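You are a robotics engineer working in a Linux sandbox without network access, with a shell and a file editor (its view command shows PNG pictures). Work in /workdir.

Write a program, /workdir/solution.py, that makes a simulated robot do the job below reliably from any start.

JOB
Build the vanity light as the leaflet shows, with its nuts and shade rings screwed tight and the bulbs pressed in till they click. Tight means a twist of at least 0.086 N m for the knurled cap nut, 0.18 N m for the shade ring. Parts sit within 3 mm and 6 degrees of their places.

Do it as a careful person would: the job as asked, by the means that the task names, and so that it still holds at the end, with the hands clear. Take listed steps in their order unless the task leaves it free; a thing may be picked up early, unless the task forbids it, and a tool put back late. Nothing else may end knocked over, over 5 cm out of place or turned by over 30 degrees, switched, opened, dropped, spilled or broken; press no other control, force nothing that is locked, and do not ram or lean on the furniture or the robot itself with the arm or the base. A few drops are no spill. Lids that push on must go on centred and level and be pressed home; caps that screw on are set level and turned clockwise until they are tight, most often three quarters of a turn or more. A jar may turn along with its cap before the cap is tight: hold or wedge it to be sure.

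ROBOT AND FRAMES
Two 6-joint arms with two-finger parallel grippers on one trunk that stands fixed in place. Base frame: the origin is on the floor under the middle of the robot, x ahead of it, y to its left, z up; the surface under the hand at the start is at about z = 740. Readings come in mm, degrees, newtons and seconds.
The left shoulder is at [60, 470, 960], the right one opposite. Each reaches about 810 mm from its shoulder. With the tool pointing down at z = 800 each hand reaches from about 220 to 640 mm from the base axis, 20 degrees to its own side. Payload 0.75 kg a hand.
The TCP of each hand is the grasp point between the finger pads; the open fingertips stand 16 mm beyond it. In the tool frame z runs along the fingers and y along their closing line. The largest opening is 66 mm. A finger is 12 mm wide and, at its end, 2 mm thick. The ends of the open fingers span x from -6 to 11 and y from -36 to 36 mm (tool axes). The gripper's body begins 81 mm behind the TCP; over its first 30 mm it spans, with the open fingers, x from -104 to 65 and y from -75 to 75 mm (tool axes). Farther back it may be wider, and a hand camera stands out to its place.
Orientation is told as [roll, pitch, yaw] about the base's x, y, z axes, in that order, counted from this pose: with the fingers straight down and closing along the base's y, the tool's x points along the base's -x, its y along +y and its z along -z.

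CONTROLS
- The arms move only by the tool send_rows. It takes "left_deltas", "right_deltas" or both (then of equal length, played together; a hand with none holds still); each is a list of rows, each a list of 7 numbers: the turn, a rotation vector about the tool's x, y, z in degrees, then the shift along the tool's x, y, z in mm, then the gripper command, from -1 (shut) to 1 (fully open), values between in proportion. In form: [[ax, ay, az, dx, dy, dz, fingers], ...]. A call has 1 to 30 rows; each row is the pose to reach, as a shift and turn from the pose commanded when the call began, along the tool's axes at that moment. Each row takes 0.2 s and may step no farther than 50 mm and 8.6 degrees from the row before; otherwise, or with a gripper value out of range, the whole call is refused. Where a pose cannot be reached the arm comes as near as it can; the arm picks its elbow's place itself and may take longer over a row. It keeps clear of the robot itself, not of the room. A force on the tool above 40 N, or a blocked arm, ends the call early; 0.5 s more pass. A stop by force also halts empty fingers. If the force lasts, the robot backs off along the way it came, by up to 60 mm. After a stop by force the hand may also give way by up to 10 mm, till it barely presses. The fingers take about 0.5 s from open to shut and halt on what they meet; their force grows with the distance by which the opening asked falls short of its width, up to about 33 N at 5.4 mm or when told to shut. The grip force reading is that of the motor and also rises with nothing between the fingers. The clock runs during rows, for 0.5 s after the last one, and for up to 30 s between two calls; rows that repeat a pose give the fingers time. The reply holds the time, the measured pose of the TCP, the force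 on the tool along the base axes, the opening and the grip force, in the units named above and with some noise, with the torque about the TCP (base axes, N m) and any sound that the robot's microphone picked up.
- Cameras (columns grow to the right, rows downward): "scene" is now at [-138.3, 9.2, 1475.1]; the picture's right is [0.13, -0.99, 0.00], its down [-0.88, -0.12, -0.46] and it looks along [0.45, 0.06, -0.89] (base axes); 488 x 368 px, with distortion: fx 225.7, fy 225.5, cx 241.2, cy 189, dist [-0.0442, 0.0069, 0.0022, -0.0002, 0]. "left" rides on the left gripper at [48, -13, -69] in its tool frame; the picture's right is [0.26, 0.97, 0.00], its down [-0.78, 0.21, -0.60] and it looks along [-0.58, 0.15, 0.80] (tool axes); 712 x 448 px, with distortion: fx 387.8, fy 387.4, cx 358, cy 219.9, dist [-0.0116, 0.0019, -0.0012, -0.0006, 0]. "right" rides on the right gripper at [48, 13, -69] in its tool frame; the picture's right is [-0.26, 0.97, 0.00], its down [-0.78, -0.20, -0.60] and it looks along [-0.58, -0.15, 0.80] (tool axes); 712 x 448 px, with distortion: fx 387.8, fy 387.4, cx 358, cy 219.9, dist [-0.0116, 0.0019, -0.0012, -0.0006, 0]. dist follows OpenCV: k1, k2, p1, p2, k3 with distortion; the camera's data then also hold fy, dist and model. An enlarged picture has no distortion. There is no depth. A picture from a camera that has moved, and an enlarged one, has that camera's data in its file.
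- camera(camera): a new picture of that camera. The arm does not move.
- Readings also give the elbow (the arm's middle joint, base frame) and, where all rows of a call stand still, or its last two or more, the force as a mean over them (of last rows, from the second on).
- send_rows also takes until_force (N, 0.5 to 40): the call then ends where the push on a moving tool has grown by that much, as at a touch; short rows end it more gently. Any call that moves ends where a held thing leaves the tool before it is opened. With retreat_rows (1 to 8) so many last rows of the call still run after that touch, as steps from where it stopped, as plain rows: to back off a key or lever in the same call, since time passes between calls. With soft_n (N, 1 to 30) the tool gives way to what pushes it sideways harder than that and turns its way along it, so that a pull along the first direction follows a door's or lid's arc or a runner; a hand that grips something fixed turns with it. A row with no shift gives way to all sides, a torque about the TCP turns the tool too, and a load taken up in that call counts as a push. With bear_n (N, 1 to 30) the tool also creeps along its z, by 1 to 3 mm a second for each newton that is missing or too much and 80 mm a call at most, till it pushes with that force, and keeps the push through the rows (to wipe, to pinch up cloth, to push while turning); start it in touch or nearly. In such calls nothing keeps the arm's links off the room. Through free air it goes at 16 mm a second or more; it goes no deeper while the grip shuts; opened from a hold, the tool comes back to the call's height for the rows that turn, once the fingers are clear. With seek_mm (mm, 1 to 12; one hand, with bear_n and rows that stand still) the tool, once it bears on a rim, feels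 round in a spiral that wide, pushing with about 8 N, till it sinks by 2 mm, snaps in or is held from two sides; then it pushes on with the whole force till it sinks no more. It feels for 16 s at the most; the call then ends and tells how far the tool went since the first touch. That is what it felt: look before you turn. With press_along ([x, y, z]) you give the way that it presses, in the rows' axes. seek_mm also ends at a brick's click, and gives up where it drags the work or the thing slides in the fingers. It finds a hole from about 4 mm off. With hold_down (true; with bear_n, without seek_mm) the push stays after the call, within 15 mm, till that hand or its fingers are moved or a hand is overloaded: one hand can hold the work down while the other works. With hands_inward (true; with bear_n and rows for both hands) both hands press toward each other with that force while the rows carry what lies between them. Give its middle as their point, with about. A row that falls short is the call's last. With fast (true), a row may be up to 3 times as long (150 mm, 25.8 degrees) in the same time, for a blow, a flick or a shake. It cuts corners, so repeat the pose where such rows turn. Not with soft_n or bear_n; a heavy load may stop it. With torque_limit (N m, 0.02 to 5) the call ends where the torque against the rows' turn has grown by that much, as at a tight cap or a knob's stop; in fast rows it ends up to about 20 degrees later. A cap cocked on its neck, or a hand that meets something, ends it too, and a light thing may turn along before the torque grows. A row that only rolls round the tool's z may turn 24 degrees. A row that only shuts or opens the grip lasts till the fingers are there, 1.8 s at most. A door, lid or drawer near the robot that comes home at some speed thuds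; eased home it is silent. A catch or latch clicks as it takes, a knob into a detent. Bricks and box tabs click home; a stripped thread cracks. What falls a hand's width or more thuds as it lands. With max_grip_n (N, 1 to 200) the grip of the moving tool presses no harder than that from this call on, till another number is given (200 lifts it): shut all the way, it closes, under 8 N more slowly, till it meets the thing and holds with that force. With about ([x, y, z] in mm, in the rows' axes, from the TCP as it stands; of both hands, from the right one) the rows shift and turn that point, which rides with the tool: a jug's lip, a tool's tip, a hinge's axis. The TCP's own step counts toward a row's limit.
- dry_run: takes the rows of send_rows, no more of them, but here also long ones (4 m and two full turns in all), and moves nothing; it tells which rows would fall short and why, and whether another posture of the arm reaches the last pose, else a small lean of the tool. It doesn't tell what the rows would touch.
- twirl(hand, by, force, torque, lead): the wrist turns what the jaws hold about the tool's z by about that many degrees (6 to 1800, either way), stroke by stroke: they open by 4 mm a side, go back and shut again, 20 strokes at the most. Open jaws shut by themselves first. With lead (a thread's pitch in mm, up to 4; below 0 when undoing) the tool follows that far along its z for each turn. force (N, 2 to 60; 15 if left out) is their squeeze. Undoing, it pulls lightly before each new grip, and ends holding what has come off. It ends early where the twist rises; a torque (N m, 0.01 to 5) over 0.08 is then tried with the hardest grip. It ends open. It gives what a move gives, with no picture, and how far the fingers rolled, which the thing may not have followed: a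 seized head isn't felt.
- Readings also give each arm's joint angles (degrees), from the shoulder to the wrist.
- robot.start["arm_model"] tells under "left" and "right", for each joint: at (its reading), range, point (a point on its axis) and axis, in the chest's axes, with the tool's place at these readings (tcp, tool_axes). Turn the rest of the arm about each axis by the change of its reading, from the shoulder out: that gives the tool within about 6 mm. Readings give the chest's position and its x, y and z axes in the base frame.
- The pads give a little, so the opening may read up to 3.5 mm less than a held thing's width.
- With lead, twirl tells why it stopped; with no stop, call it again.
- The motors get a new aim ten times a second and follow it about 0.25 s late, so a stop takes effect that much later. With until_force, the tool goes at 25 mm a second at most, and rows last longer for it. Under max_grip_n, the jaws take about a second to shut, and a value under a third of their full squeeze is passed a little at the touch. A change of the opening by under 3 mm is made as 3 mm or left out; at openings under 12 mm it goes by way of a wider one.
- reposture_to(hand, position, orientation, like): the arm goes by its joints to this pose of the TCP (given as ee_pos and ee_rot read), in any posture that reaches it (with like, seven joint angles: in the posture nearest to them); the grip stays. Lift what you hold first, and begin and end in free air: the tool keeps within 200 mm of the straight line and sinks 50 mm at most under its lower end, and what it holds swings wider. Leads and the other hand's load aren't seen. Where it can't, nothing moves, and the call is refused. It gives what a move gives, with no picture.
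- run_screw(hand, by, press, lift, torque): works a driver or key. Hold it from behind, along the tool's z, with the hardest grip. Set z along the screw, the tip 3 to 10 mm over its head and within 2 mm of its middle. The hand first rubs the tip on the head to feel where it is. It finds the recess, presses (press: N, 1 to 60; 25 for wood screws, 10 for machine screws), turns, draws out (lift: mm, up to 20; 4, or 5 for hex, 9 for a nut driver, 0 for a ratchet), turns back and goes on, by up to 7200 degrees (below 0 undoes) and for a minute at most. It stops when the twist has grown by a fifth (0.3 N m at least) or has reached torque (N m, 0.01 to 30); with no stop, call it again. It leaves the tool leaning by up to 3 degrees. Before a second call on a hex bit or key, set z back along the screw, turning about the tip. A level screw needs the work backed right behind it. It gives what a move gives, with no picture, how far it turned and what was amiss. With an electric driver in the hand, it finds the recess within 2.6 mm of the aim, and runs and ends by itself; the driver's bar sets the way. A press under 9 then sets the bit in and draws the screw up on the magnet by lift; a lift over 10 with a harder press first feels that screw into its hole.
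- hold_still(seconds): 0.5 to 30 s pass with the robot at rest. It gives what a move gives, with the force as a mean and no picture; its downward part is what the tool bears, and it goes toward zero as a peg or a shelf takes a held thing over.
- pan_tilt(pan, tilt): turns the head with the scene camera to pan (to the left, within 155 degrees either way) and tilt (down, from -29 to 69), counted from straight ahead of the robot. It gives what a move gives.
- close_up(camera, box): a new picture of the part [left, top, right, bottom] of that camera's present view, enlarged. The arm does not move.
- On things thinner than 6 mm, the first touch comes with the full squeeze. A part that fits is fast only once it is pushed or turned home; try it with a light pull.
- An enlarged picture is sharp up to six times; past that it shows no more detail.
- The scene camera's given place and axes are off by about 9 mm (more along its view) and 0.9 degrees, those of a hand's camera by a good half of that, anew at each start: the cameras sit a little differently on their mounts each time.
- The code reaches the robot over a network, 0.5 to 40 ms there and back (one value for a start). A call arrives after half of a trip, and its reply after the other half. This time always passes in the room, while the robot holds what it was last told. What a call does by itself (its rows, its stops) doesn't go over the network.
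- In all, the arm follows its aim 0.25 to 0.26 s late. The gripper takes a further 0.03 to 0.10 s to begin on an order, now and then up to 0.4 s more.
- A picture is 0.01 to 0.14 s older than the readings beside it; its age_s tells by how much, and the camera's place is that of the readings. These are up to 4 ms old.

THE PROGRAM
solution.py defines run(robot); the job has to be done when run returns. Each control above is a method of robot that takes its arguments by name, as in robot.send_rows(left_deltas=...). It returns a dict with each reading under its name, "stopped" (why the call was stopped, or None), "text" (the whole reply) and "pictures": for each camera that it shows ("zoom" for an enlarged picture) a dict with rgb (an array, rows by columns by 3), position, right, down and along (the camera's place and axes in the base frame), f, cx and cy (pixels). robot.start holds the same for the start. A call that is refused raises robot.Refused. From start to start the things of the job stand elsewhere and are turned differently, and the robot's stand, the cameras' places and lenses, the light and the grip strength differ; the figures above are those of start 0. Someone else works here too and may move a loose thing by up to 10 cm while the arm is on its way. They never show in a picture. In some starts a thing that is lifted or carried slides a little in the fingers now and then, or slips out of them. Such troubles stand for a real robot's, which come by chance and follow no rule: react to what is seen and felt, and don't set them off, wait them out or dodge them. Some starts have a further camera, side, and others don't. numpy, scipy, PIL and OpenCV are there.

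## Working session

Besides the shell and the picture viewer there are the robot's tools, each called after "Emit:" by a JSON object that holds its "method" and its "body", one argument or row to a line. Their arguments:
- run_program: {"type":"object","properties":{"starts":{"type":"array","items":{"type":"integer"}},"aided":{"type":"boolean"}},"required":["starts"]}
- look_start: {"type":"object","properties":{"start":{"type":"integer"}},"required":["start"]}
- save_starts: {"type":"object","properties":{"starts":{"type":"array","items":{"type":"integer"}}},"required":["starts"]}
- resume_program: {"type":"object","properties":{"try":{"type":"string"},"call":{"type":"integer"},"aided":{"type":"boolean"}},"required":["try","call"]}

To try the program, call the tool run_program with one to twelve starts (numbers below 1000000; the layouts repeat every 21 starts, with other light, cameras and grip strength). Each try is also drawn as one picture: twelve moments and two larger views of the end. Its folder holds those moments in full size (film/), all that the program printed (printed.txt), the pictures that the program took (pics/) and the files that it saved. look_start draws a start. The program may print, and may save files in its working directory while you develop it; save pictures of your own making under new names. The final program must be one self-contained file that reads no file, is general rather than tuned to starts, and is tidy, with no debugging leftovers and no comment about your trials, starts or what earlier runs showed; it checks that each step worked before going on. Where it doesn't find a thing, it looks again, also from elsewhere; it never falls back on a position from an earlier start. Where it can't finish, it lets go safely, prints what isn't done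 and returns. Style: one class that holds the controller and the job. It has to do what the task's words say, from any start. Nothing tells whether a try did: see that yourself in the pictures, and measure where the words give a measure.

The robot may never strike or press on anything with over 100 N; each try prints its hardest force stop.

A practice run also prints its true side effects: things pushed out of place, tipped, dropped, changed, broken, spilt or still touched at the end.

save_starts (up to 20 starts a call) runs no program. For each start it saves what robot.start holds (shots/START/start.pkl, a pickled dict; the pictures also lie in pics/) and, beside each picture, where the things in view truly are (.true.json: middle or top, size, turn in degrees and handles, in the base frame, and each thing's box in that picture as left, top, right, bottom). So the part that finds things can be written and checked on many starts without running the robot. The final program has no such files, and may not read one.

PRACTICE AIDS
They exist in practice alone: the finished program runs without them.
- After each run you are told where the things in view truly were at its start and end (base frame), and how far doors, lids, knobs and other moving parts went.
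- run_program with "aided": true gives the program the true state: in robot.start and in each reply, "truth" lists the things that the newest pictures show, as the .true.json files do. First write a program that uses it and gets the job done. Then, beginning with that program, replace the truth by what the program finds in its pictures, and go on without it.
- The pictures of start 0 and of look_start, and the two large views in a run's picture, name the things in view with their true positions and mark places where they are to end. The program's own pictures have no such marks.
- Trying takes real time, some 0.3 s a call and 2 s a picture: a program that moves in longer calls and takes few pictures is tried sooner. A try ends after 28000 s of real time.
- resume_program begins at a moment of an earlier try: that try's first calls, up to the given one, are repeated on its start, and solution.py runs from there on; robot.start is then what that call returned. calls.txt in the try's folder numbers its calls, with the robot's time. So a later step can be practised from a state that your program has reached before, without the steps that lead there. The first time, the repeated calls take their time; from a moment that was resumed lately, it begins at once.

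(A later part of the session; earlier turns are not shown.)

View /workdir/m1.png

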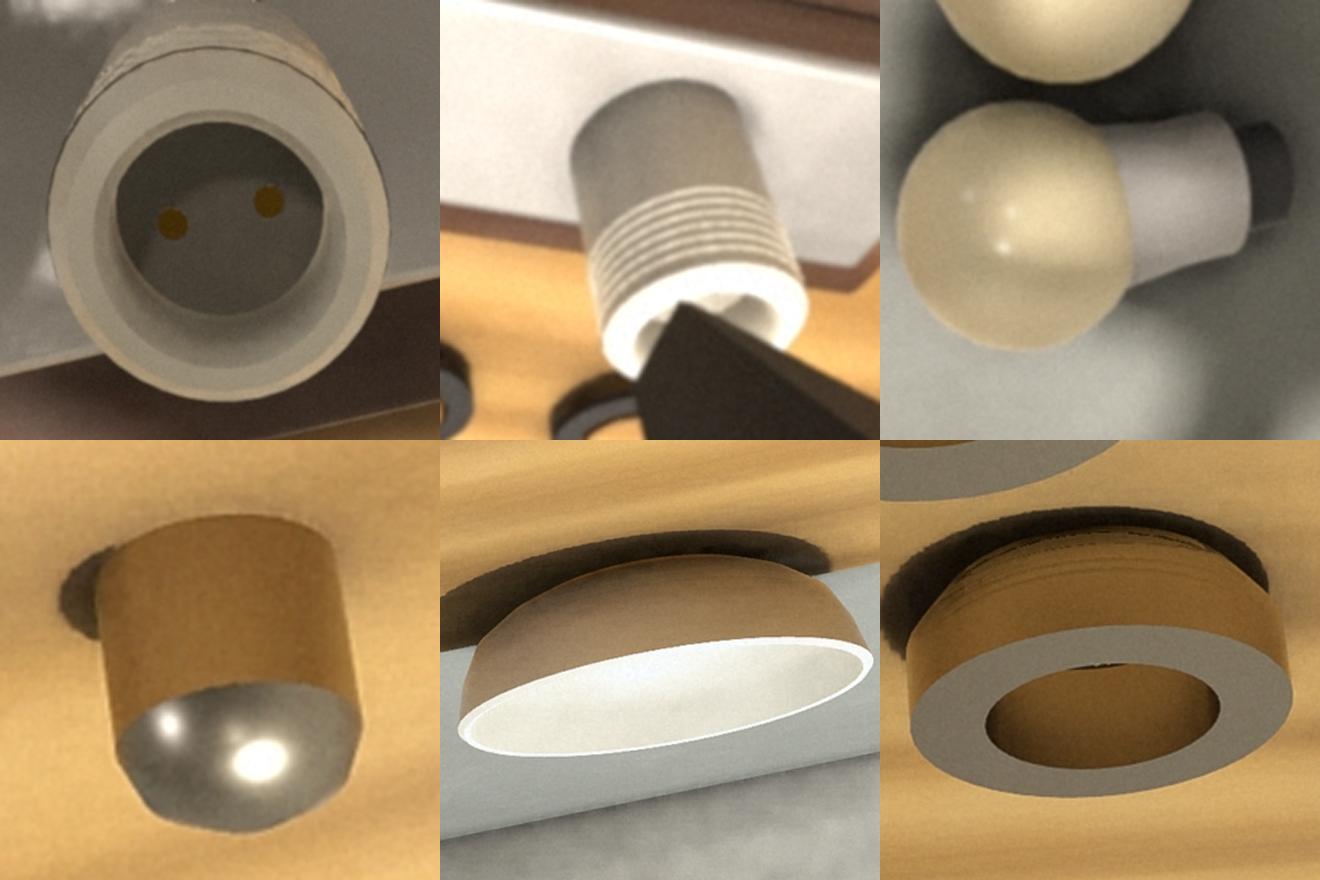

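```bash
cd /workdir; ls -la; wc -l *.py src/*.py
```

```text
total 161680
drwxr-xr-x  8 agent agent      4096 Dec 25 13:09 .
drwxr-xr-x 22 root  root       4096 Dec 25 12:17 ..
-rw-r--r--  1 agent agent       498 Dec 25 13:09 G.pkl
drwxr-xr-x  2 agent agent      4096 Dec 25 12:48 __pycache__
-rw-r--r--  1 agent agent      1053 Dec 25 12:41 an1.py
-rw-r--r--  1 agent agent      1729 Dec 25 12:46 an2.py
-rw-r--r--  1 agent agent       710 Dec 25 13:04 an3.py
-rw-r--r--  1 agent agent       499 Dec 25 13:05 an4.py
-rw-r--r--  1 agent agent      2977 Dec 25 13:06 an5.py
-rw-r--r--  1 agent agent      1334 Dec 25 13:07 an6.py
-rw-r--r--  1 agent agent      1593 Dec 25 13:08 an7.py
-rw-r--r--  1 agent agent      4099 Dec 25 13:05 dev.py
-rw-r--r--  1 agent agent      5161 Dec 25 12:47 exp1.py
-rw-r--r--  1 agent agent      1421 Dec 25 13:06 fingers.pkl
-rw-r--r--  1 agent agent      1152 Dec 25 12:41 kin.py
-rw-r--r--  1 agent agent   1129778 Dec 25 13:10 m1.png
-rw-r--r--  1 agent agent   1323163 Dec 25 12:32 m2.png
-rw-r--r--  1 agent agent   1705424 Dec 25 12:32 m3.png
-rw-r--r--  1 agent agent      2367 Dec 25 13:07 models.py
-rw-r--r--  1 agent agent       668 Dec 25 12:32 mont.py
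drwxr-xr-x  2 agent agent      4096 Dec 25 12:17 pics
-rw-r--r--  1 agent agent 161279527 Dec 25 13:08 poses.pkl
drwxr-xr-x 16 agent agent      4096 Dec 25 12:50 runs
drwxr-xr-x 22 agent agent      4096 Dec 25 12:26 shots
-rw-r--r--  1 agent agent      5161 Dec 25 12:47 solution.py
drwxr-xr-x  3 agent agent      4096 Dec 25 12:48 src
drwxr-xr-x  3 agent agent      4096 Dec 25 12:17 start0
-rw-r--r--  1 agent agent       609 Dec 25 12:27 truths.py
   20 an1.py
   22 an2.py
   15 an3.py
   10 an4.py
   50 an5.py
   21 an6.py
   27 an7.py
   68 dev.py
   90 exp1.py
   25 kin.py
   30 models.py
   15 mont.py
   90 solution.py
   10 truths.py
  337 src/vision.py
  830 total
```

```bash
cd /workdir; cat src/vision.py
```

```text
import math
from types import SimpleNamespace as Record

import cv2
import numpy as np
from scipy.spatial import ConvexHull
from scipy.spatial.transform import Rotation

UP = np.array([0.0, 0.0, 1.0])


# ---------------------------------------------------------------- poses (4 x 4, mm and radians)

def unit(v):
    v = np.asarray(v, float)
    return v / np.maximum(np.linalg.norm(v, axis=-1, keepdims=True), 1e-12)


def turn(rotvec):
    return cv2.Rodrigues(np.asarray(rotvec, float))[0]


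def rotvec(R):
    return Rotation.from_matrix(R[:3, :3]).as_rotvec()


def pose(position=(0, 0, 0), R=None):
    T = np.eye(4)
    T[:3, 3] = position
    if R is not None:
        T[:3, :3] = R[:3, :3]
    return T


def inverse(T):
    return pose(-T[:3, :3].T @ T[:3, 3], T[:3, :3].T)


def carry(T, points):
    return np.asarray(points, float) @ T[:3, :3].T + T[:3, 3]


def shifted(T, by):
    return pose(T[:3, 3] + by, T)


def swing(a, b):
    """The smallest rotation that takes direction a to direction b."""
    a, b = unit(a), unit(b)
    axis = np.cross(a, b)
    if np.linalg.norm(axis) < 1e-9 and a @ b < 0:
        axis = np.cross(a, np.eye(3)[np.argmin(abs(a))])
        return turn(unit(axis) * math.pi)
    return turn(unit(axis) * math.atan2(np.linalg.norm(axis), a @ b))


def degrees_between(a, b):
    return math.degrees(math.acos(np.clip(unit(a) @ unit(b), -1, 1)))


def difference(A, B):
    """Shift and rotation vector from pose B to pose A, in their common frame."""
    return np.r_[A[:3, 3] - B[:3, 3], rotvec(A[:3, :3] @ B[:3, :3].T)]


def moved(T, step):
    """The inverse of difference: T shifted, and turned about its own origin."""
    return pose(T[:3, 3] + step[:3], turn(step[3:]) @ T[:3, :3])


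# ---------------------------------------------------------------- shapes

def lathe(profile, rims, walls):
    """A solid of revolution about z. The profile (r, z) runs anticlockwise; rims lists the corners
    that show as edges, walls the segments whose outline shows."""
    P = np.array(profile, float)
    D = np.roll(P, -1, 0) - P
    N = unit(np.c_[D[:, 1], -D[:, 0]])
    return Record(kind="lathe", P=P, D=D, N=N, rims=list(rims), walls=list(walls),
                  middle=np.array([0, 0, (P[:, 1].min() + P[:, 1].max()) / 2]),
                  size=math.hypot(P[:, 0].max(), np.ptp(P[:, 1]) / 2))


def block(length, width, low, high, holes=(), feet=True):
    """A box along y, with round holes (y, radius) in its top."""
    x, y = width / 2, length / 2
    ring = [(-x, -y), (x, -y), (x, y), (-x, y)]
    lines = []
    for a, b in zip(ring, ring[1:] + ring[:1]):
        lines += [((*a, high), (*b, high)), ((*a, low), (*a, high))]
        if feet:
            lines.append(((*a, low), (*b, low)))
    return Record(kind="block", lines=np.array(lines, float), holes=list(holes), top=high,
                  normals=np.r_[np.eye(3), -np.eye(3)], offsets=np.array([x, y, high, x, y, -low]),
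                  middle=np.array([0, 0, (low + high) / 2]), size=math.hypot(x, y, (high - low) / 2))


def hull(corners, lines=()):
    """A convex solid; lines are the pairs of corners whose edge shows."""
    corners = np.array(corners, float)
    faces = np.unique(ConvexHull(corners).equations.round(6), axis=0)
    middle = (corners.min(0) + corners.max(0)) / 2
    return Record(kind="block", lines=corners[np.array(lines, int).reshape(-1, 2)], holes=[], normals=faces[:, :3],
                  offsets=-faces[:, 3], middle=middle, size=np.linalg.norm(corners - middle, axis=1).max())


def circle(radius, step):
    a = np.linspace(0, 2 * math.pi, int(np.clip(2 * math.pi * radius / step, 12, 120)), endpoint=False)
    return np.c_[np.cos(a), np.sin(a), 0 * a], np.c_[-np.sin(a), np.cos(a), 0 * a]


def outline(shape, eye, step):
    """Points on a shape's edges as seen from eye: places, tangents and the way out of the solid."""
    found = []
    if shape.kind == "block":
        for a, b in shape.lines:
            n = max(int(np.linalg.norm(b - a) / (1.5 * step)), 1)
            X = a + (b - a) * ((np.arange(n) + 0.5) / n)[:, None]
            found.append((X, np.tile(unit(b - a), (n, 1)), 0 * X))
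        for y, radius in shape.holes:
            out, along = circle(radius, step)
            found.append((out * radius + [0, y, shape.top], along, 0 * out))
    else:
        for i in shape.rims:
            (r, z), n = shape.P[i], unit(shape.N[i] + shape.N[i - 1])
            out, along = circle(r, step)
            found.append((out * r + [0, 0, z], along, out * n[0] + UP * n[1]))
        reach, bearing = math.hypot(eye[0], eye[1]), math.atan2(eye[1], eye[0])
        for i in shape.walls:
            n = max(int(round(np.linalg.norm(shape.D[i]) / step)), 1)
            r, z = (shape.P[i] + shape.D[i] * ((np.arange(n) + 0.5) / n)[:, None]).T
            nr, nz = shape.N[i]
            c = (nr * r - nz * (eye[2] - z)) / (nr * reach + 1e-9)
            r, z, c = (v[abs(c) < 0.97] for v in (r, z, c))
            for side in (1, -1):
                a = bearing + side * np.arccos(c)
                out = np.c_[np.cos(a), np.sin(a), 0 * a]
                X, N = out * r[:, None] + UP * z[:, None], out * nr + UP * nz
                found.append((X, unit(np.cross(N, eye - X)), N))
    return [np.concatenate(v) for v in zip(*found)] if found else [np.zeros((0, 3))] * 3


def hides(shape, points, eye):
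    """Which points the shape hides from eye (all in the shape's frame)."""
    hidden = np.zeros(len(points), bool)
    rays = unit(eye - points)
    to = shape.middle - points
    along = np.maximum((to * rays).sum(1), 0)
    near = np.linalg.norm(to - rays * along[:, None], axis=1) < shape.size + 1
    X, V = points[near], rays[near]
    if shape.kind == "block":
        rate = V @ shape.normals.T
        t = (shape.offsets - 0.3 - X @ shape.normals.T) / np.where(abs(rate) < 1e-9, 1e-9, rate)
        hidden[near] = np.where(rate < 0, t, 0).max(1, initial=0) < np.where(rate >= 0, t, 1e9).min(1, initial=1e9)
        return hidden
    r0, z0 = shape.P.T
    dr, dz = shape.D.T
    dz = np.where(abs(dz) < 1e-3, 1e-3, dz)
    s0, s1 = (X[:, 2:] - z0) / dz, V[:, 2:] / dz
    p, q = r0 + dr * s0, dr * s1
    a = (V[:, :2] ** 2).sum(1)[:, None] - q * q
    b = (X[:, :2] * V[:, :2]).sum(1)[:, None] - p * q
    root = b * b - a * ((X[:, :2] ** 2).sum(1)[:, None] - p * p)
    for sign in (1, -1):
        t = (sign * np.sqrt(abs(root)) - b) / np.where(abs(a) < 1e-12, 1e-12, a)
        s = s0 + s1 * t
        hidden[near] |= ((root > 0) & (t > 0) & (s >= 0) & (s <= 1)).any(1)
    return hidden


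# ---------------------------------------------------------------- pictures

def view_of(picture):
    """A picture made ready for edge finding. T is the camera's pose: x right, y down, z along."""
    u, _, vt = np.linalg.svd(np.array([picture[k] for k in ("right", "down", "along")], float).T)
    rgb = np.asarray(picture["rgb"])
    image = cv2.GaussianBlur(np.log(rgb.astype(np.float32) + 25), (0, 0), 0.8)
    return Record(T=pose(picture["position"], u @ vt), rgb=rgb, image=image, size=np.array(rgb.shape[1::-1]),
                  f=np.array([picture["f"], picture.get("fy", picture["f"])], float),
                  c=np.array([picture["cx"], picture["cy"]], float),
                  dist=np.array(picture.get("dist", np.zeros(5)), float))


def pixels(view, X):
    """Where points given in the camera's frame show in the picture."""
    depth = np.maximum(X[..., 2], 1e-3)
    x, y = np.clip(X[..., 0] / depth, -2, 2), np.clip(X[..., 1] / depth, -2, 2)
    k1, k2, p1, p2, k3 = view.dist
    s = x * x + y * y
    k = 1 + s * (k1 + s * (k2 + s * k3))
    return np.stack([x * k + 2 * p1 * x * y + p2 * (s + 2 * x * x),
                     y * k + 2 * p2 * x * y + p1 * (s + 2 * y * y)], -1) * view.f + view.c


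def project(view, X):
    return pixels(view, carry(inverse(view.T), X))


def on_level(view, uv, z):
    """Where the rays through pixels meet the level z."""
    K = np.array([[view.f[0], 0, view.c[0]], [0, view.f[1], view.c[1]], [0, 0, 1]])
    xy = cv2.undistortPoints(np.asarray(uv, float).reshape(-1, 1, 2), K, view.dist)[:, 0]
    rays = np.c_[xy, np.ones(len(xy))] @ view.T[:3, :3].T
    return (view.T[:3, 3] + rays * ((z - view.T[2, 3]) / rays[:, 2:])).reshape(np.shape(uv)[:-1] + (3,))


def sample(image, uv):
    uv = np.asarray(uv, np.float32)
    flat = uv.reshape(-1, uv.shape[-2], 2)
    values = [cv2.remap(image, part, None, cv2.INTER_LINEAR, borderMode=cv2.BORDER_REPLICATE)
              for part in np.array_split(flat, len(flat) // 30000 + 1)]
    return np.concatenate(values).reshape(uv.shape[:-1] + image.shape[2:])


def edges_of(view, solids, screens=(), spacing=5.0):
    """The visible edge points of solids, a list of (shape, pose), with their pixels and normals there."""
    eye, found = view.T[:3, 3], []
    for shape, T in solids:
        own = carry(inverse(T), eye)
        distance = max(np.linalg.norm(own - shape.middle) - 0.5 * min(shape.size, 100), 40)
        X, along, out = outline(shape, own, spacing * distance / view.f[0])
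        found.append((carry(T, X), along @ T[:3, :3].T, out @ T[:3, :3].T))
    X, along, out = (np.concatenate(v) for v in zip(*found))
    C = carry(inverse(view.T), X)
    uv = pixels(view, C)
    keep = (C[:, 2] > 20) & (uv > 4).all(1) & (uv < view.size - 5).all(1)
    for shape, T in list(solids) + list(screens):
        back = inverse(T)
        keep[keep] = ~hides(shape, carry(back, (X + 0.4 * out)[keep]), carry(back, eye))
    X, uv = X[keep], uv[keep]
    tangent = unit(project(view, X + 0.1 * along[keep]) - uv)
    return Record(X=X, uv=uv, normal=np.c_[-tangent[:, 1], tangent[:, 0]], tangent=tangent)


def edge_strength(view, edges, reach):
    """The picture's contrast across each edge point, at each whole pixel up to reach to both sides."""
    steps = np.arange(-reach - 1, reach + 2)[None, :, None]
    line = edges.uv[:, None] + steps * edges.normal[:, None]
    colour = sum(sample(view.image, line + k * edges.tangent[:, None]) for k in (-1.5, 0, 1.5)) / 3
    return np.sqrt((((colour[:, 2:] - colour[:, :-2]) / 2) ** 2).mean(-1))


def edge_peaks(view, edges, reach):
    """For each edge point, the offsets (pixels) of the picture's edges near it and their worth (0 to 1)."""
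    s = edge_strength(view, edges, reach + 1)
    left, mid, right = s[:, :-2], s[:, 1:-1], s[:, 2:]
    offset = np.arange(-reach, reach + 1) + np.clip((right - left) / (2 * np.maximum(2 * mid - left - right, 1e-9)), -0.5, 0.5)
    worth = mid ** 2 / (mid ** 2 + 0.025 ** 2) * ((mid >= left) & (mid > right) & (mid > 0.008))
    return offset, worth


def normal_rows(view, edges, origin):
    """How each edge point moves across its edge (pixels) as its body shifts, or turns about origin."""
    C = carry(inverse(view.T), edges.X)
    n = edges.normal * view.f
    g = np.c_[n, -(n * C[:, :2]).sum(1) / C[:, 2]] / C[:, 2:] @ view.T[:3, :3].T
    return np.c_[g, np.cross(edges.X - origin, g)]


def fit_body(views, solids, T, spread, screens=(), reaches=(10, 6, 3, 2), prior=None, spacing=5.0):
    """Moves a body (solids posed in its frame, now at T) till its edges lie on those of the pictures.
    spread is the 6 x 6 covariance of the prior pose, in the terms of difference()."""
    prior = T if prior is None else prior
    stiffness = np.linalg.inv(spread)
    result = Record(T=T, score=0.0, count=0, information=np.zeros((6, 6)))
    for reach in reaches:
        rows, offsets, worths = [], [], []
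        for view in views:
            edges = edges_of(view, [(s, T @ P) for s, P in solids], list(screens) + getattr(view, "screens", []), spacing)
            if len(edges.X):
                offset, worth = edge_peaks(view, edges, reach + 2)
                rows.append(normal_rows(view, edges, T[:3, 3]))
                offsets.append(offset)
                worths.append(worth)
        if sum(map(len, rows)) < 8:
            return Record(T=T, score=0.0, count=0, information=np.zeros((6, 6)))
        J, offset, worth = np.concatenate(rows), np.concatenate(offsets), np.concatenate(worths)
        known, step = difference(T, prior), np.zeros(6)
        for width in np.geomspace(reach * 0.6, max(reach * 0.25, 0.7), 5):
            miss = offset - (J @ step)[:, None]
            vote = worth * np.exp(-0.5 * (miss / width) ** 2)
            total = vote.sum(1)
            target = (vote * offset).sum(1) / np.maximum(total, 1e-9)
            weight = total / (total + 0.15) * np.minimum(total + 0.2, 1) / (2.0 * max(width, 1))
            information = J.T @ (J * weight[:, None])
            step = np.linalg.solve(information + stiffness, J.T @ (weight * target) - stiffness @ known)
        T = moved(T, step)
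        miss = offset - (J @ step)[:, None]
        result = Record(T=T, score=float((worth * np.exp(-0.5 * (miss / 1.0) ** 2)).max(1).mean()), count=len(J),
                        information=information)
    return result


def spread_of(shift, degrees):
    return np.diag(np.r_[np.broadcast_to(shift, 3), np.radians(np.broadcast_to(degrees, 3))] ** 2)


def edge_maps(image, slack):
    """For each of eight directions, how clearly an edge with that normal passes within slack pixels."""
    gx, gy = (cv2.Sobel(image, cv2.CV_32F, i, 1 - i, ksize=3, scale=1 / 8) for i in (1, 0))
    xx, xy, yy = ((a * b).mean(-1) for a, b in ((gx, gx), (gx, gy), (gy, gy)))
    total, maps = xx + yy + 1e-9, []
    disc = cv2.getStructuringElement(cv2.MORPH_ELLIPSE, (2 * slack + 1,) * 2)
    for a in np.arange(8) * math.pi / 8:
        c, s = np.float32(math.cos(a)), np.float32(math.sin(a))
        across = c * c * xx + 2 * c * s * xy + s * s * yy
        clear = across / (across + np.float32(0.03 ** 2)) * (across / total) ** 4
        maps.append(cv2.GaussianBlur(cv2.dilate(clear, disc), (0, 0), 0.5 + 0.5 * slack))
    return np.array(maps)


def direction_bins(normals):
    return np.round(np.arctan2(normals[:, 1], normals[:, 0]) / (math.pi / 8)).astype(int) % 8


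def best_places(score, count, apart, least=0.0):
    """The (row, column) of the highest peaks of a score map."""
    score, found = score.copy(), []
    for _ in range(count):
        row, column = np.unravel_index(np.argmax(score), score.shape)
        if score[row, column] <= least:
            break
        found.append((row, column))
        score[max(row - apart, 0):row + apart + 1, max(column - apart, 0):column + apart + 1] = -1
    return found


def best_shifts(view, edges, radius, count):
    """The shifts in the picture, up to radius pixels, under which the edge points fit it best."""
    if not hasattr(view, "maps"):
        view.maps = edge_maps(cv2.resize(view.image, None, fx=0.5, fy=0.5, interpolation=cv2.INTER_AREA), 1)
    r = int(radius / 2) + 1
    maps = np.pad(view.maps, ((0, 0), (r + 1, r + 1), (r + 1, r + 1)), constant_values=0.25)
    score = np.zeros((2 * r + 1,) * 2, np.float32)
    for k, (u, v) in zip(direction_bins(edges.normal), np.round(edges.uv / 2 + 0.75).astype(int)):
        score += maps[k, v:v + 2 * r + 1, u:u + 2 * r + 1]
    return [2.0 * np.array([column - r, row - r]) for row, column in best_places(score, count, 4)]
```

```bash
cd /workdir; cat dev.py; cat models.py; cat kin.py; cat exp1.py
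```

```text
import sys,pickle,json,glob,os
sys.path.insert(0,'/workdir/src')
from vision import *
from PIL import Image
np.set_printoptions(precision=2,suppress=True,linewidth=200)
def load(png):
    d=json.load(open(png[:-4]+'.json')); d['rgb']=np.array(Image.open(png).convert('RGB')); return view_of(d)
def draw(view,solids,screens=(),scale=2,col=(0,255,0),img=None,spacing=4):
    if img is None: img=cv2.resize(view.rgb,None,fx=scale,fy=scale,interpolation=cv2.INTER_CUBIC)
    e=edges_of(view,solids,list(screens)+getattr(view,'screens',[]),spacing)
    for u in e.uv:
        p=np.round((u+0.5)*scale-0.5).astype(int); cv2.circle(img,tuple(map(int,p)),1 if scale>1.5 else 0,col,-1)
    return img
def save(img,name='/workdir/m1.png'): Image.fromarray(img).save(name)
def grid(imgs,cols):
    h=max(i.shape[0] for i in imgs);w=max(i.shape[1] for i in imgs);rows=(len(imgs)+cols-1)//cols
    M=np.zeros((rows*h,cols*w,3),np.uint8)
    for k,i in enumerate(imgs): M[k//cols*h:k//cols*h+i.shape[0],k%cols*w:k%cols*w+i.shape[1]]=i
    return M
from kin import rpy,R0,qof,ik,fk,SH,rz,ry,rx
def pics(run):
    log,truth=pickle.load(open(f'/workdir/runs/{run}/log.pkl','rb')); out=[]; last=None
    for n,k,r,p,cmd in log:
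        if 'time_s' in r: last=r
        for c,pic in p.items(): out.append(Record(cam=k.get('camera',c),zoom=c=='zoom',pic=pic,r=last,cmd=cmd))
    return out,truth
def toolpose(r,h): return pose(r[h+'_ee_pos'],rpy(r[h+'_ee_rot']))
NOM={}
for h,s in (('left',1),('right',-1)):
    al=unit([-0.5777,0.153*s,0.8018]); ri=unit(np.cross(UP,al))*-1; NOM[h]=pose([48,-13*s,-69],np.c_[ri,np.cross(al,ri),al])
def allpts(view,solids,eye,spacing):
    out=[]
    for shape,T in solids:
        own=carry(inverse(T),eye); distance=max(np.linalg.norm(own-shape.middle)-0.5*min(shape.size,100),40)
        step=np.exp(np.round(np.log(spacing*distance/view.f[0])*3)/3)
        X,al,o=outline(shape,own,step); out.append((carry(T,X),al@T[:3,:3].T,o@T[:3,:3].T))
    return [np.concatenate(v) for v in zip(*out)]
def bundle(obs,x0,sig,reaches,spacing=5,x=None,verbose=True):
    """obs: list of (view, build(x)->(solids,screens,Tcam), idx)"""
    x=np.array(x0 if x is None else x,float); x0=np.array(x0,float); sig=np.array(sig,float)
    for reach in reaches:
        data=[]
        for view,build,idx in obs:
            S,scr,view.T=build(x); eye=view.T[:3,3].copy()
            X,al,o=allpts(view,S,eye,spacing); C=carry(inverse(view.T),X); uv=pixels(view,C)
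            keep=(C[:,2]>20)&(uv>4).all(1)&(uv<view.size-5).all(1)
            for shape,T in list(S)+list(scr):
                b=inverse(T); keep[keep]=~hides(shape,carry(b,(X+0.4*o)[keep]),carry(b,eye))
            if keep.sum()<5: continue
            t=unit(project(view,X[keep]+0.1*al[keep])-uv[keep]); e=Record(X=X[keep],uv=uv[keep],tangent=t,normal=np.c_[-t[:,1],t[:,0]])
            off,worth=edge_peaks(view,e,reach+2); J=np.zeros((keep.sum(),len(idx)))
            for k,i in enumerate(idx):
                for eps in (1e-4*sig[i],-1e-4*sig[i]):
                    y=x.copy(); y[i]+=eps; S2,_,Tc=build(y); X2=allpts(view,S2,eye,spacing)[0]
                    if len(X2)==len(X): J[:,k]=((pixels(view,carry(inverse(Tc),X2[keep]))-e.uv)*e.normal).sum(1)/eps; break
            data.append((J,np.array(idx),off,worth))
        step=np.zeros(len(x))
        for width in np.geomspace(reach*0.6,max(reach*0.25,0.7),5):
            H=np.diag(1/sig**2); g=-(x-x0)/sig**2; sc=[]
            for J,idx,off,worth in data:
                miss=off-(J@step[idx])[:,None]; vote=worth*np.exp(-0.5*(miss/width)**2); tot=vote.sum(1)
                target=(vote*off).sum(1)/np.maximum(tot,1e-9); w=tot/(tot+0.15)*np.minimum(tot+0.2,1)/(2*max(width,1))
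                H[np.ix_(idx,idx)]+=J.T@(J*w[:,None]); g[idx]+=J.T@(w*target); sc.append((worth*np.exp(-0.5*miss**2)).max(1).mean())
            step=np.linalg.solve(H,g)
        x+=step
        if verbose: print('reach',reach,'score',np.mean(sc).round(3),np.min(sc).round(3))
    for view,build,idx in obs: view.T=build(x)[2]
    return x,np.sqrt(np.diag(np.linalg.inv(H))),np.array(sc)
from dev import *
def corners(g,side,a=(7.92,-2.1,16,1.65,.19,.357,.097,.444)):
    xa,xb,zt,t,sa,sb,si,so=a; Lz=45
    c=[(xa,0,zt),(xb,0,zt),(xa,t,zt),(xb,t,zt),(xa+sa*Lz,si*Lz,zt-Lz),(xb-sb*Lz,si*Lz,zt-Lz),(xa+sa*Lz,t+so*Lz,zt-Lz),(xb-sb*Lz,t+so*Lz,zt-Lz)]
    return np.array([(x,side*(g/2+y),z) for x,y,z in c])
def screens(g):
    out=[]
    for s in (-1,1):
        c=corners(g,s); m=c.mean(0); c=c+np.sign(c-m)*0.8
        out.append(hull(c)); out.append(hull([(x,s*(g/2+y),z) for x,z in ((17,-29),(-19,-29),(31,-45),(31,-70),(-34,-70)) for y in (3.5,26)]))
    return out
G0=dict(wl=450,ww=100,wh=12,pl=400,pw=48,ph=28,sr=16,sh=76,sc=0.7,bi=12,bd=18,bc=1.0,tr=2.5,th=46,mx0=-160,mx1=177,ml=942,
  cr=26,ci=17,ch=18,cz=8,gr=24.5,gi=17,rr=22,ri=17,rh=20,hr=17,sr1=61,sr2=59,sz=34,shi=17.5,sht=2,nr=8.8,nz=13)
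def fixture(g):
    sock=lathe([(0,g['ph']),(g['sr'],g['ph']),(g['sr'],g['sh']-g['sc']),(g['bi'],g['sh']),(g['bi']-g['bc'],g['sh']-g['bd']),(0,g['sh']-g['bd'])],[1,2,3,4],[1])
    stud=lathe([(0,g['ph']),(g['tr'],g['ph']),(g['tr'],g['th']),(0,g['th'])],[2],[1])
    return [(block(g['wl'],g['ww'],0,g['wh']),np.eye(4)),(block(g['pl'],g['pw'],g['wh'],g['ph']),np.eye(4))]+[(sock,pose([0,y,0])) for y in (-140,0,140)]+[(stud,pose([0,y,0])) for y in (-70,70)]+[(block(g['ml'],g['mx1']-g['mx0'],-9,0,feet=False),pose([(g['mx1']+g['mx0'])/2,0,0]))]
def parts(g):
    cup=lathe([(g['ci'],-9),(20,-9),(g['cr'],g['cz']-9),(g['cr'],g['ch']-9),(g['ci'],g['ch']-9)],[0,3,4],[2])
    gas=lathe([(g['gi'],-2),(g['gr'],-2),(g['gr'],2),(g['gi'],2)],[1,2,3],[1])
    ring=lathe([(g['ri'],-10),(g['rr'],-10),(g['rr'],g['rh']-10),(g['ri'],g['rh']-10)],[0,1,2,3],[1])
    sh=lathe([(g['shi'],-17),(30,-17),(50,-5),(g['sr1'],g['sz']-17),(g['sr2'],g['sz']-17),(48,-3),(30,-15),(g['shi'],g['sht']-17)],[3,7],[])
    bar=block(410,56,-11,11,holes=[(y,g['hr']) for y in (-140,0,140)]+[(y,3.6) for y in (-70,70)])
    return {'socket cup':cup,'shade gasket':gas,'shade ring':ring,'frosted dish shade':sh,'lamp cover bar':bar}
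def world(g,truth):
    c=np.mean([t['centre'] for t in truth if 'gasket' in t['name']],0); F=pose([c[0]-128,c[1]-125,749]); pp=parts(g)
    S=[(s,F@T) for s,T in fixture(g)]
    for t in truth:
        if t['name'] in pp and t['tilt']==0 and (t['name']!='lamp cover bar' or t['yaw']==-90): S.append((pp[t['name']],pose(t['centre'])))
    return S,F
import numpy as np
from scipy.spatial.transform import Rotation as Ro
R0=np.diag([-1.,1,-1])
def rz(a): c,s=np.cos(a),np.sin(a); return np.array([[c,-s,0],[s,c,0],[0,0,1.]])
def ry(a): c,s=np.cos(a),np.sin(a); return np.array([[c,0,s],[0,1.,0],[-s,0,c]])
def rx(a): c,s=np.cos(a),np.sin(a); return np.array([[1.,0,0],[0,c,-s],[0,s,c]])
def rpy(r): return Ro.from_euler('xyz',r,degrees=True).as_matrix()@R0
SH={'left':np.array([60,470,960.]),'right':np.array([60,-470,960.])}
def fk(h,q,L=199.7,full=False):
    R1=rz(q[0]); R2=R1@ry(q[1]); e=SH[h]+R2@[60,0,300.]; R3=R2@ry(q[2]); w=e+R3@[0,0,300.]
    R4=R3@rz(q[3]); R5=R4@ry(q[4]); R6=R5@rz(q[5]); p=w+R6[:,2]*L
    if full:
        ax=np.array([R1[:,2],R2[:,1],R3[:,1],R4[:,2],R5[:,1],R6[:,2]]); pt=np.array([SH[h],SH[h],e,w,w,w])
        return p,R6,np.vstack([np.cross(ax,p-pt).T,ax.T])
    return p,R6
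def qof(h,j):
    s=-1 if h=='left' else 1
    return np.radians([s*j[0],j[1],j[3],s*j[4],j[5],s*j[6]])
def ik(h,p,R,q0):
    q=q0.copy()
    for i in range(20):
        a,B,J=fk(h,q,full=True)
        e=np.r_[p-a,Ro.from_matrix(R@B.T).as_rotvec()]
        q+=np.linalg.solve(J,e)
    return q
import sys,os,pickle,time
sys.path.insert(0,'/workdir'); sys.path.insert(0,'/workdir/src')
from kin import *
from vision import *
def run(robot):
    start=int(os.getcwd().split('start')[-1]); rng=np.random.default_rng(start)
    log=[]; cmd={}; grip={'left':1,'right':1}
    def call(n,**k):
        r=getattr(robot,n)(**k)
        log.append((n,k,{a:b for a,b in r.items() if a not in('pictures','truth')},r['pictures'],{h:T.copy() for h,T in cmd.items()}))
        return r
    def repost(h,T):
        cmd[h]=T
        return call('reposture_to',hand=h,position=T[:3,3].tolist(),orientation=Ro.from_matrix(T[:3,:3]@R0.T).as_euler('xyz',degrees=True).tolist())
    def go(**Ts):
        n=1
        for h,T in Ts.items():
            d=difference(T,cmd[h]); n=max(n,int(np.ceil(max(np.linalg.norm(d[:3])/49,np.degrees(np.linalg.norm(d[3:]))/8.4))))
        k={}
        for h,T in Ts.items():
            d=difference(T,cmd[h]); R=cmd[h][:3,:3]
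            k[h+'_deltas']=[np.r_[np.degrees(R.T@d[3:])*i/n,R.T@d[:3]*i/n,grip[h]].tolist() for i in range(1,n+1)]
            cmd[h]=T
        return call('send_rows',**k)
    def tool(h,p,tilt=0,yaw=0,side=0):
        b=np.arctan2(p[1]-SH[h][1],p[0]-SH[h][0])
        return pose(p,rz(b)@ry(-np.radians(tilt))@rx(np.radians(side))@rz(np.radians(yaw))@R0)
    def ok(h,T): return 230<np.linalg.norm(T[:3,3]-T[:3,2]*200-SH[h])<592
    def zoom(cam,p,X,k):
        v=view_of(p); u=project(v,np.array(X,float)); w,h=v.size/k/2
        u=np.clip(u,[w,h],v.size-[w,h])
        return call('close_up',camera=cam,box=[float(x) for x in (u[0]-w,u[1]-h,u[0]+w,u[1]+h)])
    truth=robot.start['truth']
    g=np.mean([t['centre'] for t in truth if 'gasket' in t['name']],0); bx,by=g[0]-128,g[1]-125
    try:
        call('pan_tilt',pan=15,tilt=50)
        for h,sg in (('left',1),('right',-1)): repost(h,pose([230,sg*520,1100],R0))
        p=call('camera',camera='scene')['pictures']['scene']
        for dy in (-500,-250,0,250,500):
            for dx in (-70,150): zoom('scene',p,[bx+dx,by+dy,760],6)
        if start in (0,7,10):
            views=[]
            for t in truth:
                c=np.array(t['centre']); h='left' if np.linalg.norm(c-SH['left'])<np.linalg.norm(c-SH['right']) else 'right'
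                if t['name'][:8] in ('lamp cov',) or (t['name']=='shade gasket' and c[1]<g[1]+10): continue
                views.append((h,c))
            for h,sg in (('left',1),('right',-1)):
                for p0,tilt in (([bx-190,by+sg*300,860],35),([bx-130,by+sg*280,900],5)):
                    T=tool(h,p0,tilt)
                    if not ok(h,T): continue
                    go(**{h:shifted(T,[0,0,60])});go(**{h:T})
                    for hh,c in views+[('left',np.array([bx,by+140,800])),('left',np.array([bx,by+70,790])),('left',np.array([bx+10,by+437,755]))]:
                        if hh!=h or np.linalg.norm(c[:2]-p0[:2])<60: continue
                        b=np.arctan2(c[1]-p0[1],c[0]-p0[0]); b0=np.arctan2(p0[1]-SH[h][1],p0[0]-SH[h][0])
                        if abs(b-b0)>1.7: continue
                        el=np.degrees(np.arctan2(np.linalg.norm(c[:2]-p0[:2])+80,p0[2]+30-c[2]))
                        T=pose(p0,rz(b-np.radians(15*sg))@ry(-np.radians(np.clip(el-30,0,42)))@R0)
                        if not ok(h,T) or tilt==5: continue
                        go(**{h:T})
                        pp=call('camera',camera=h)['pictures'][h]; zoom(h,pp,c,3)
                if h=='left':
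                    for c in ([bx,by+140,825],[bx,by+70,795],[bx+128,by+205,760],[bx-118,by+140,771]):
                        go(left=tool(h,[c[0]+15,c[1],880])); pp=call('camera',camera=h)['pictures'][h]; zoom(h,pp,c,2)
                go(**{h:pose([230,sg*520,1100],R0)})
            # each hand looks at the other
            repost('left',pose([350,110,1050],rz(-np.pi/2)@ry(-np.radians(50))@R0))
            repost('right',pose([350,-150,1030],R0))
            for yaw in (0,90):
                go(right=pose([350,-150,1030],rz(np.radians(yaw))@R0))
                for gr in (1,0):
                    grip['right']=gr; go(right=cmd['right'])
                    pp=call('camera',camera='left')['pictures']['left']; zoom('left',pp,[350,-150,1060],2.5)
        else:
            for h,sg in (('left',1),('right',-1)):
                n=0
                while n<(20 if h=='left' else 12):
                    p0=[rng.uniform(280,bx+60),rng.uniform(-50,by+300) if h=='left' else rng.uniform(-300,60),rng.uniform(885,960)]
                    T=tool(h,p0,rng.uniform(-10,25),rng.uniform(-70,70)*(n%2),rng.uniform(-15,15)*(n%3==0))
                    if not ok(h,T): continue
                    n+=1
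                    if n==1: repost(h,shifted(T,[0,0,40]))
                    go(**{h:T}); call('camera',camera=h)
                    if n%4==0:
                        go(**{h:shifted(T,[0,0,-12])}); call('camera',camera=h)
                for gr in (0.6,0.2,-0.2,-0.6):
                    grip[h]=gr; go(**{h:cmd[h]}); call('camera',camera=h)
                grip[h]=1
                go(**{h:pose([230,sg*520,1100],R0)})
    finally:
        pickle.dump((log,truth),open('log.pkl','wb'))
```

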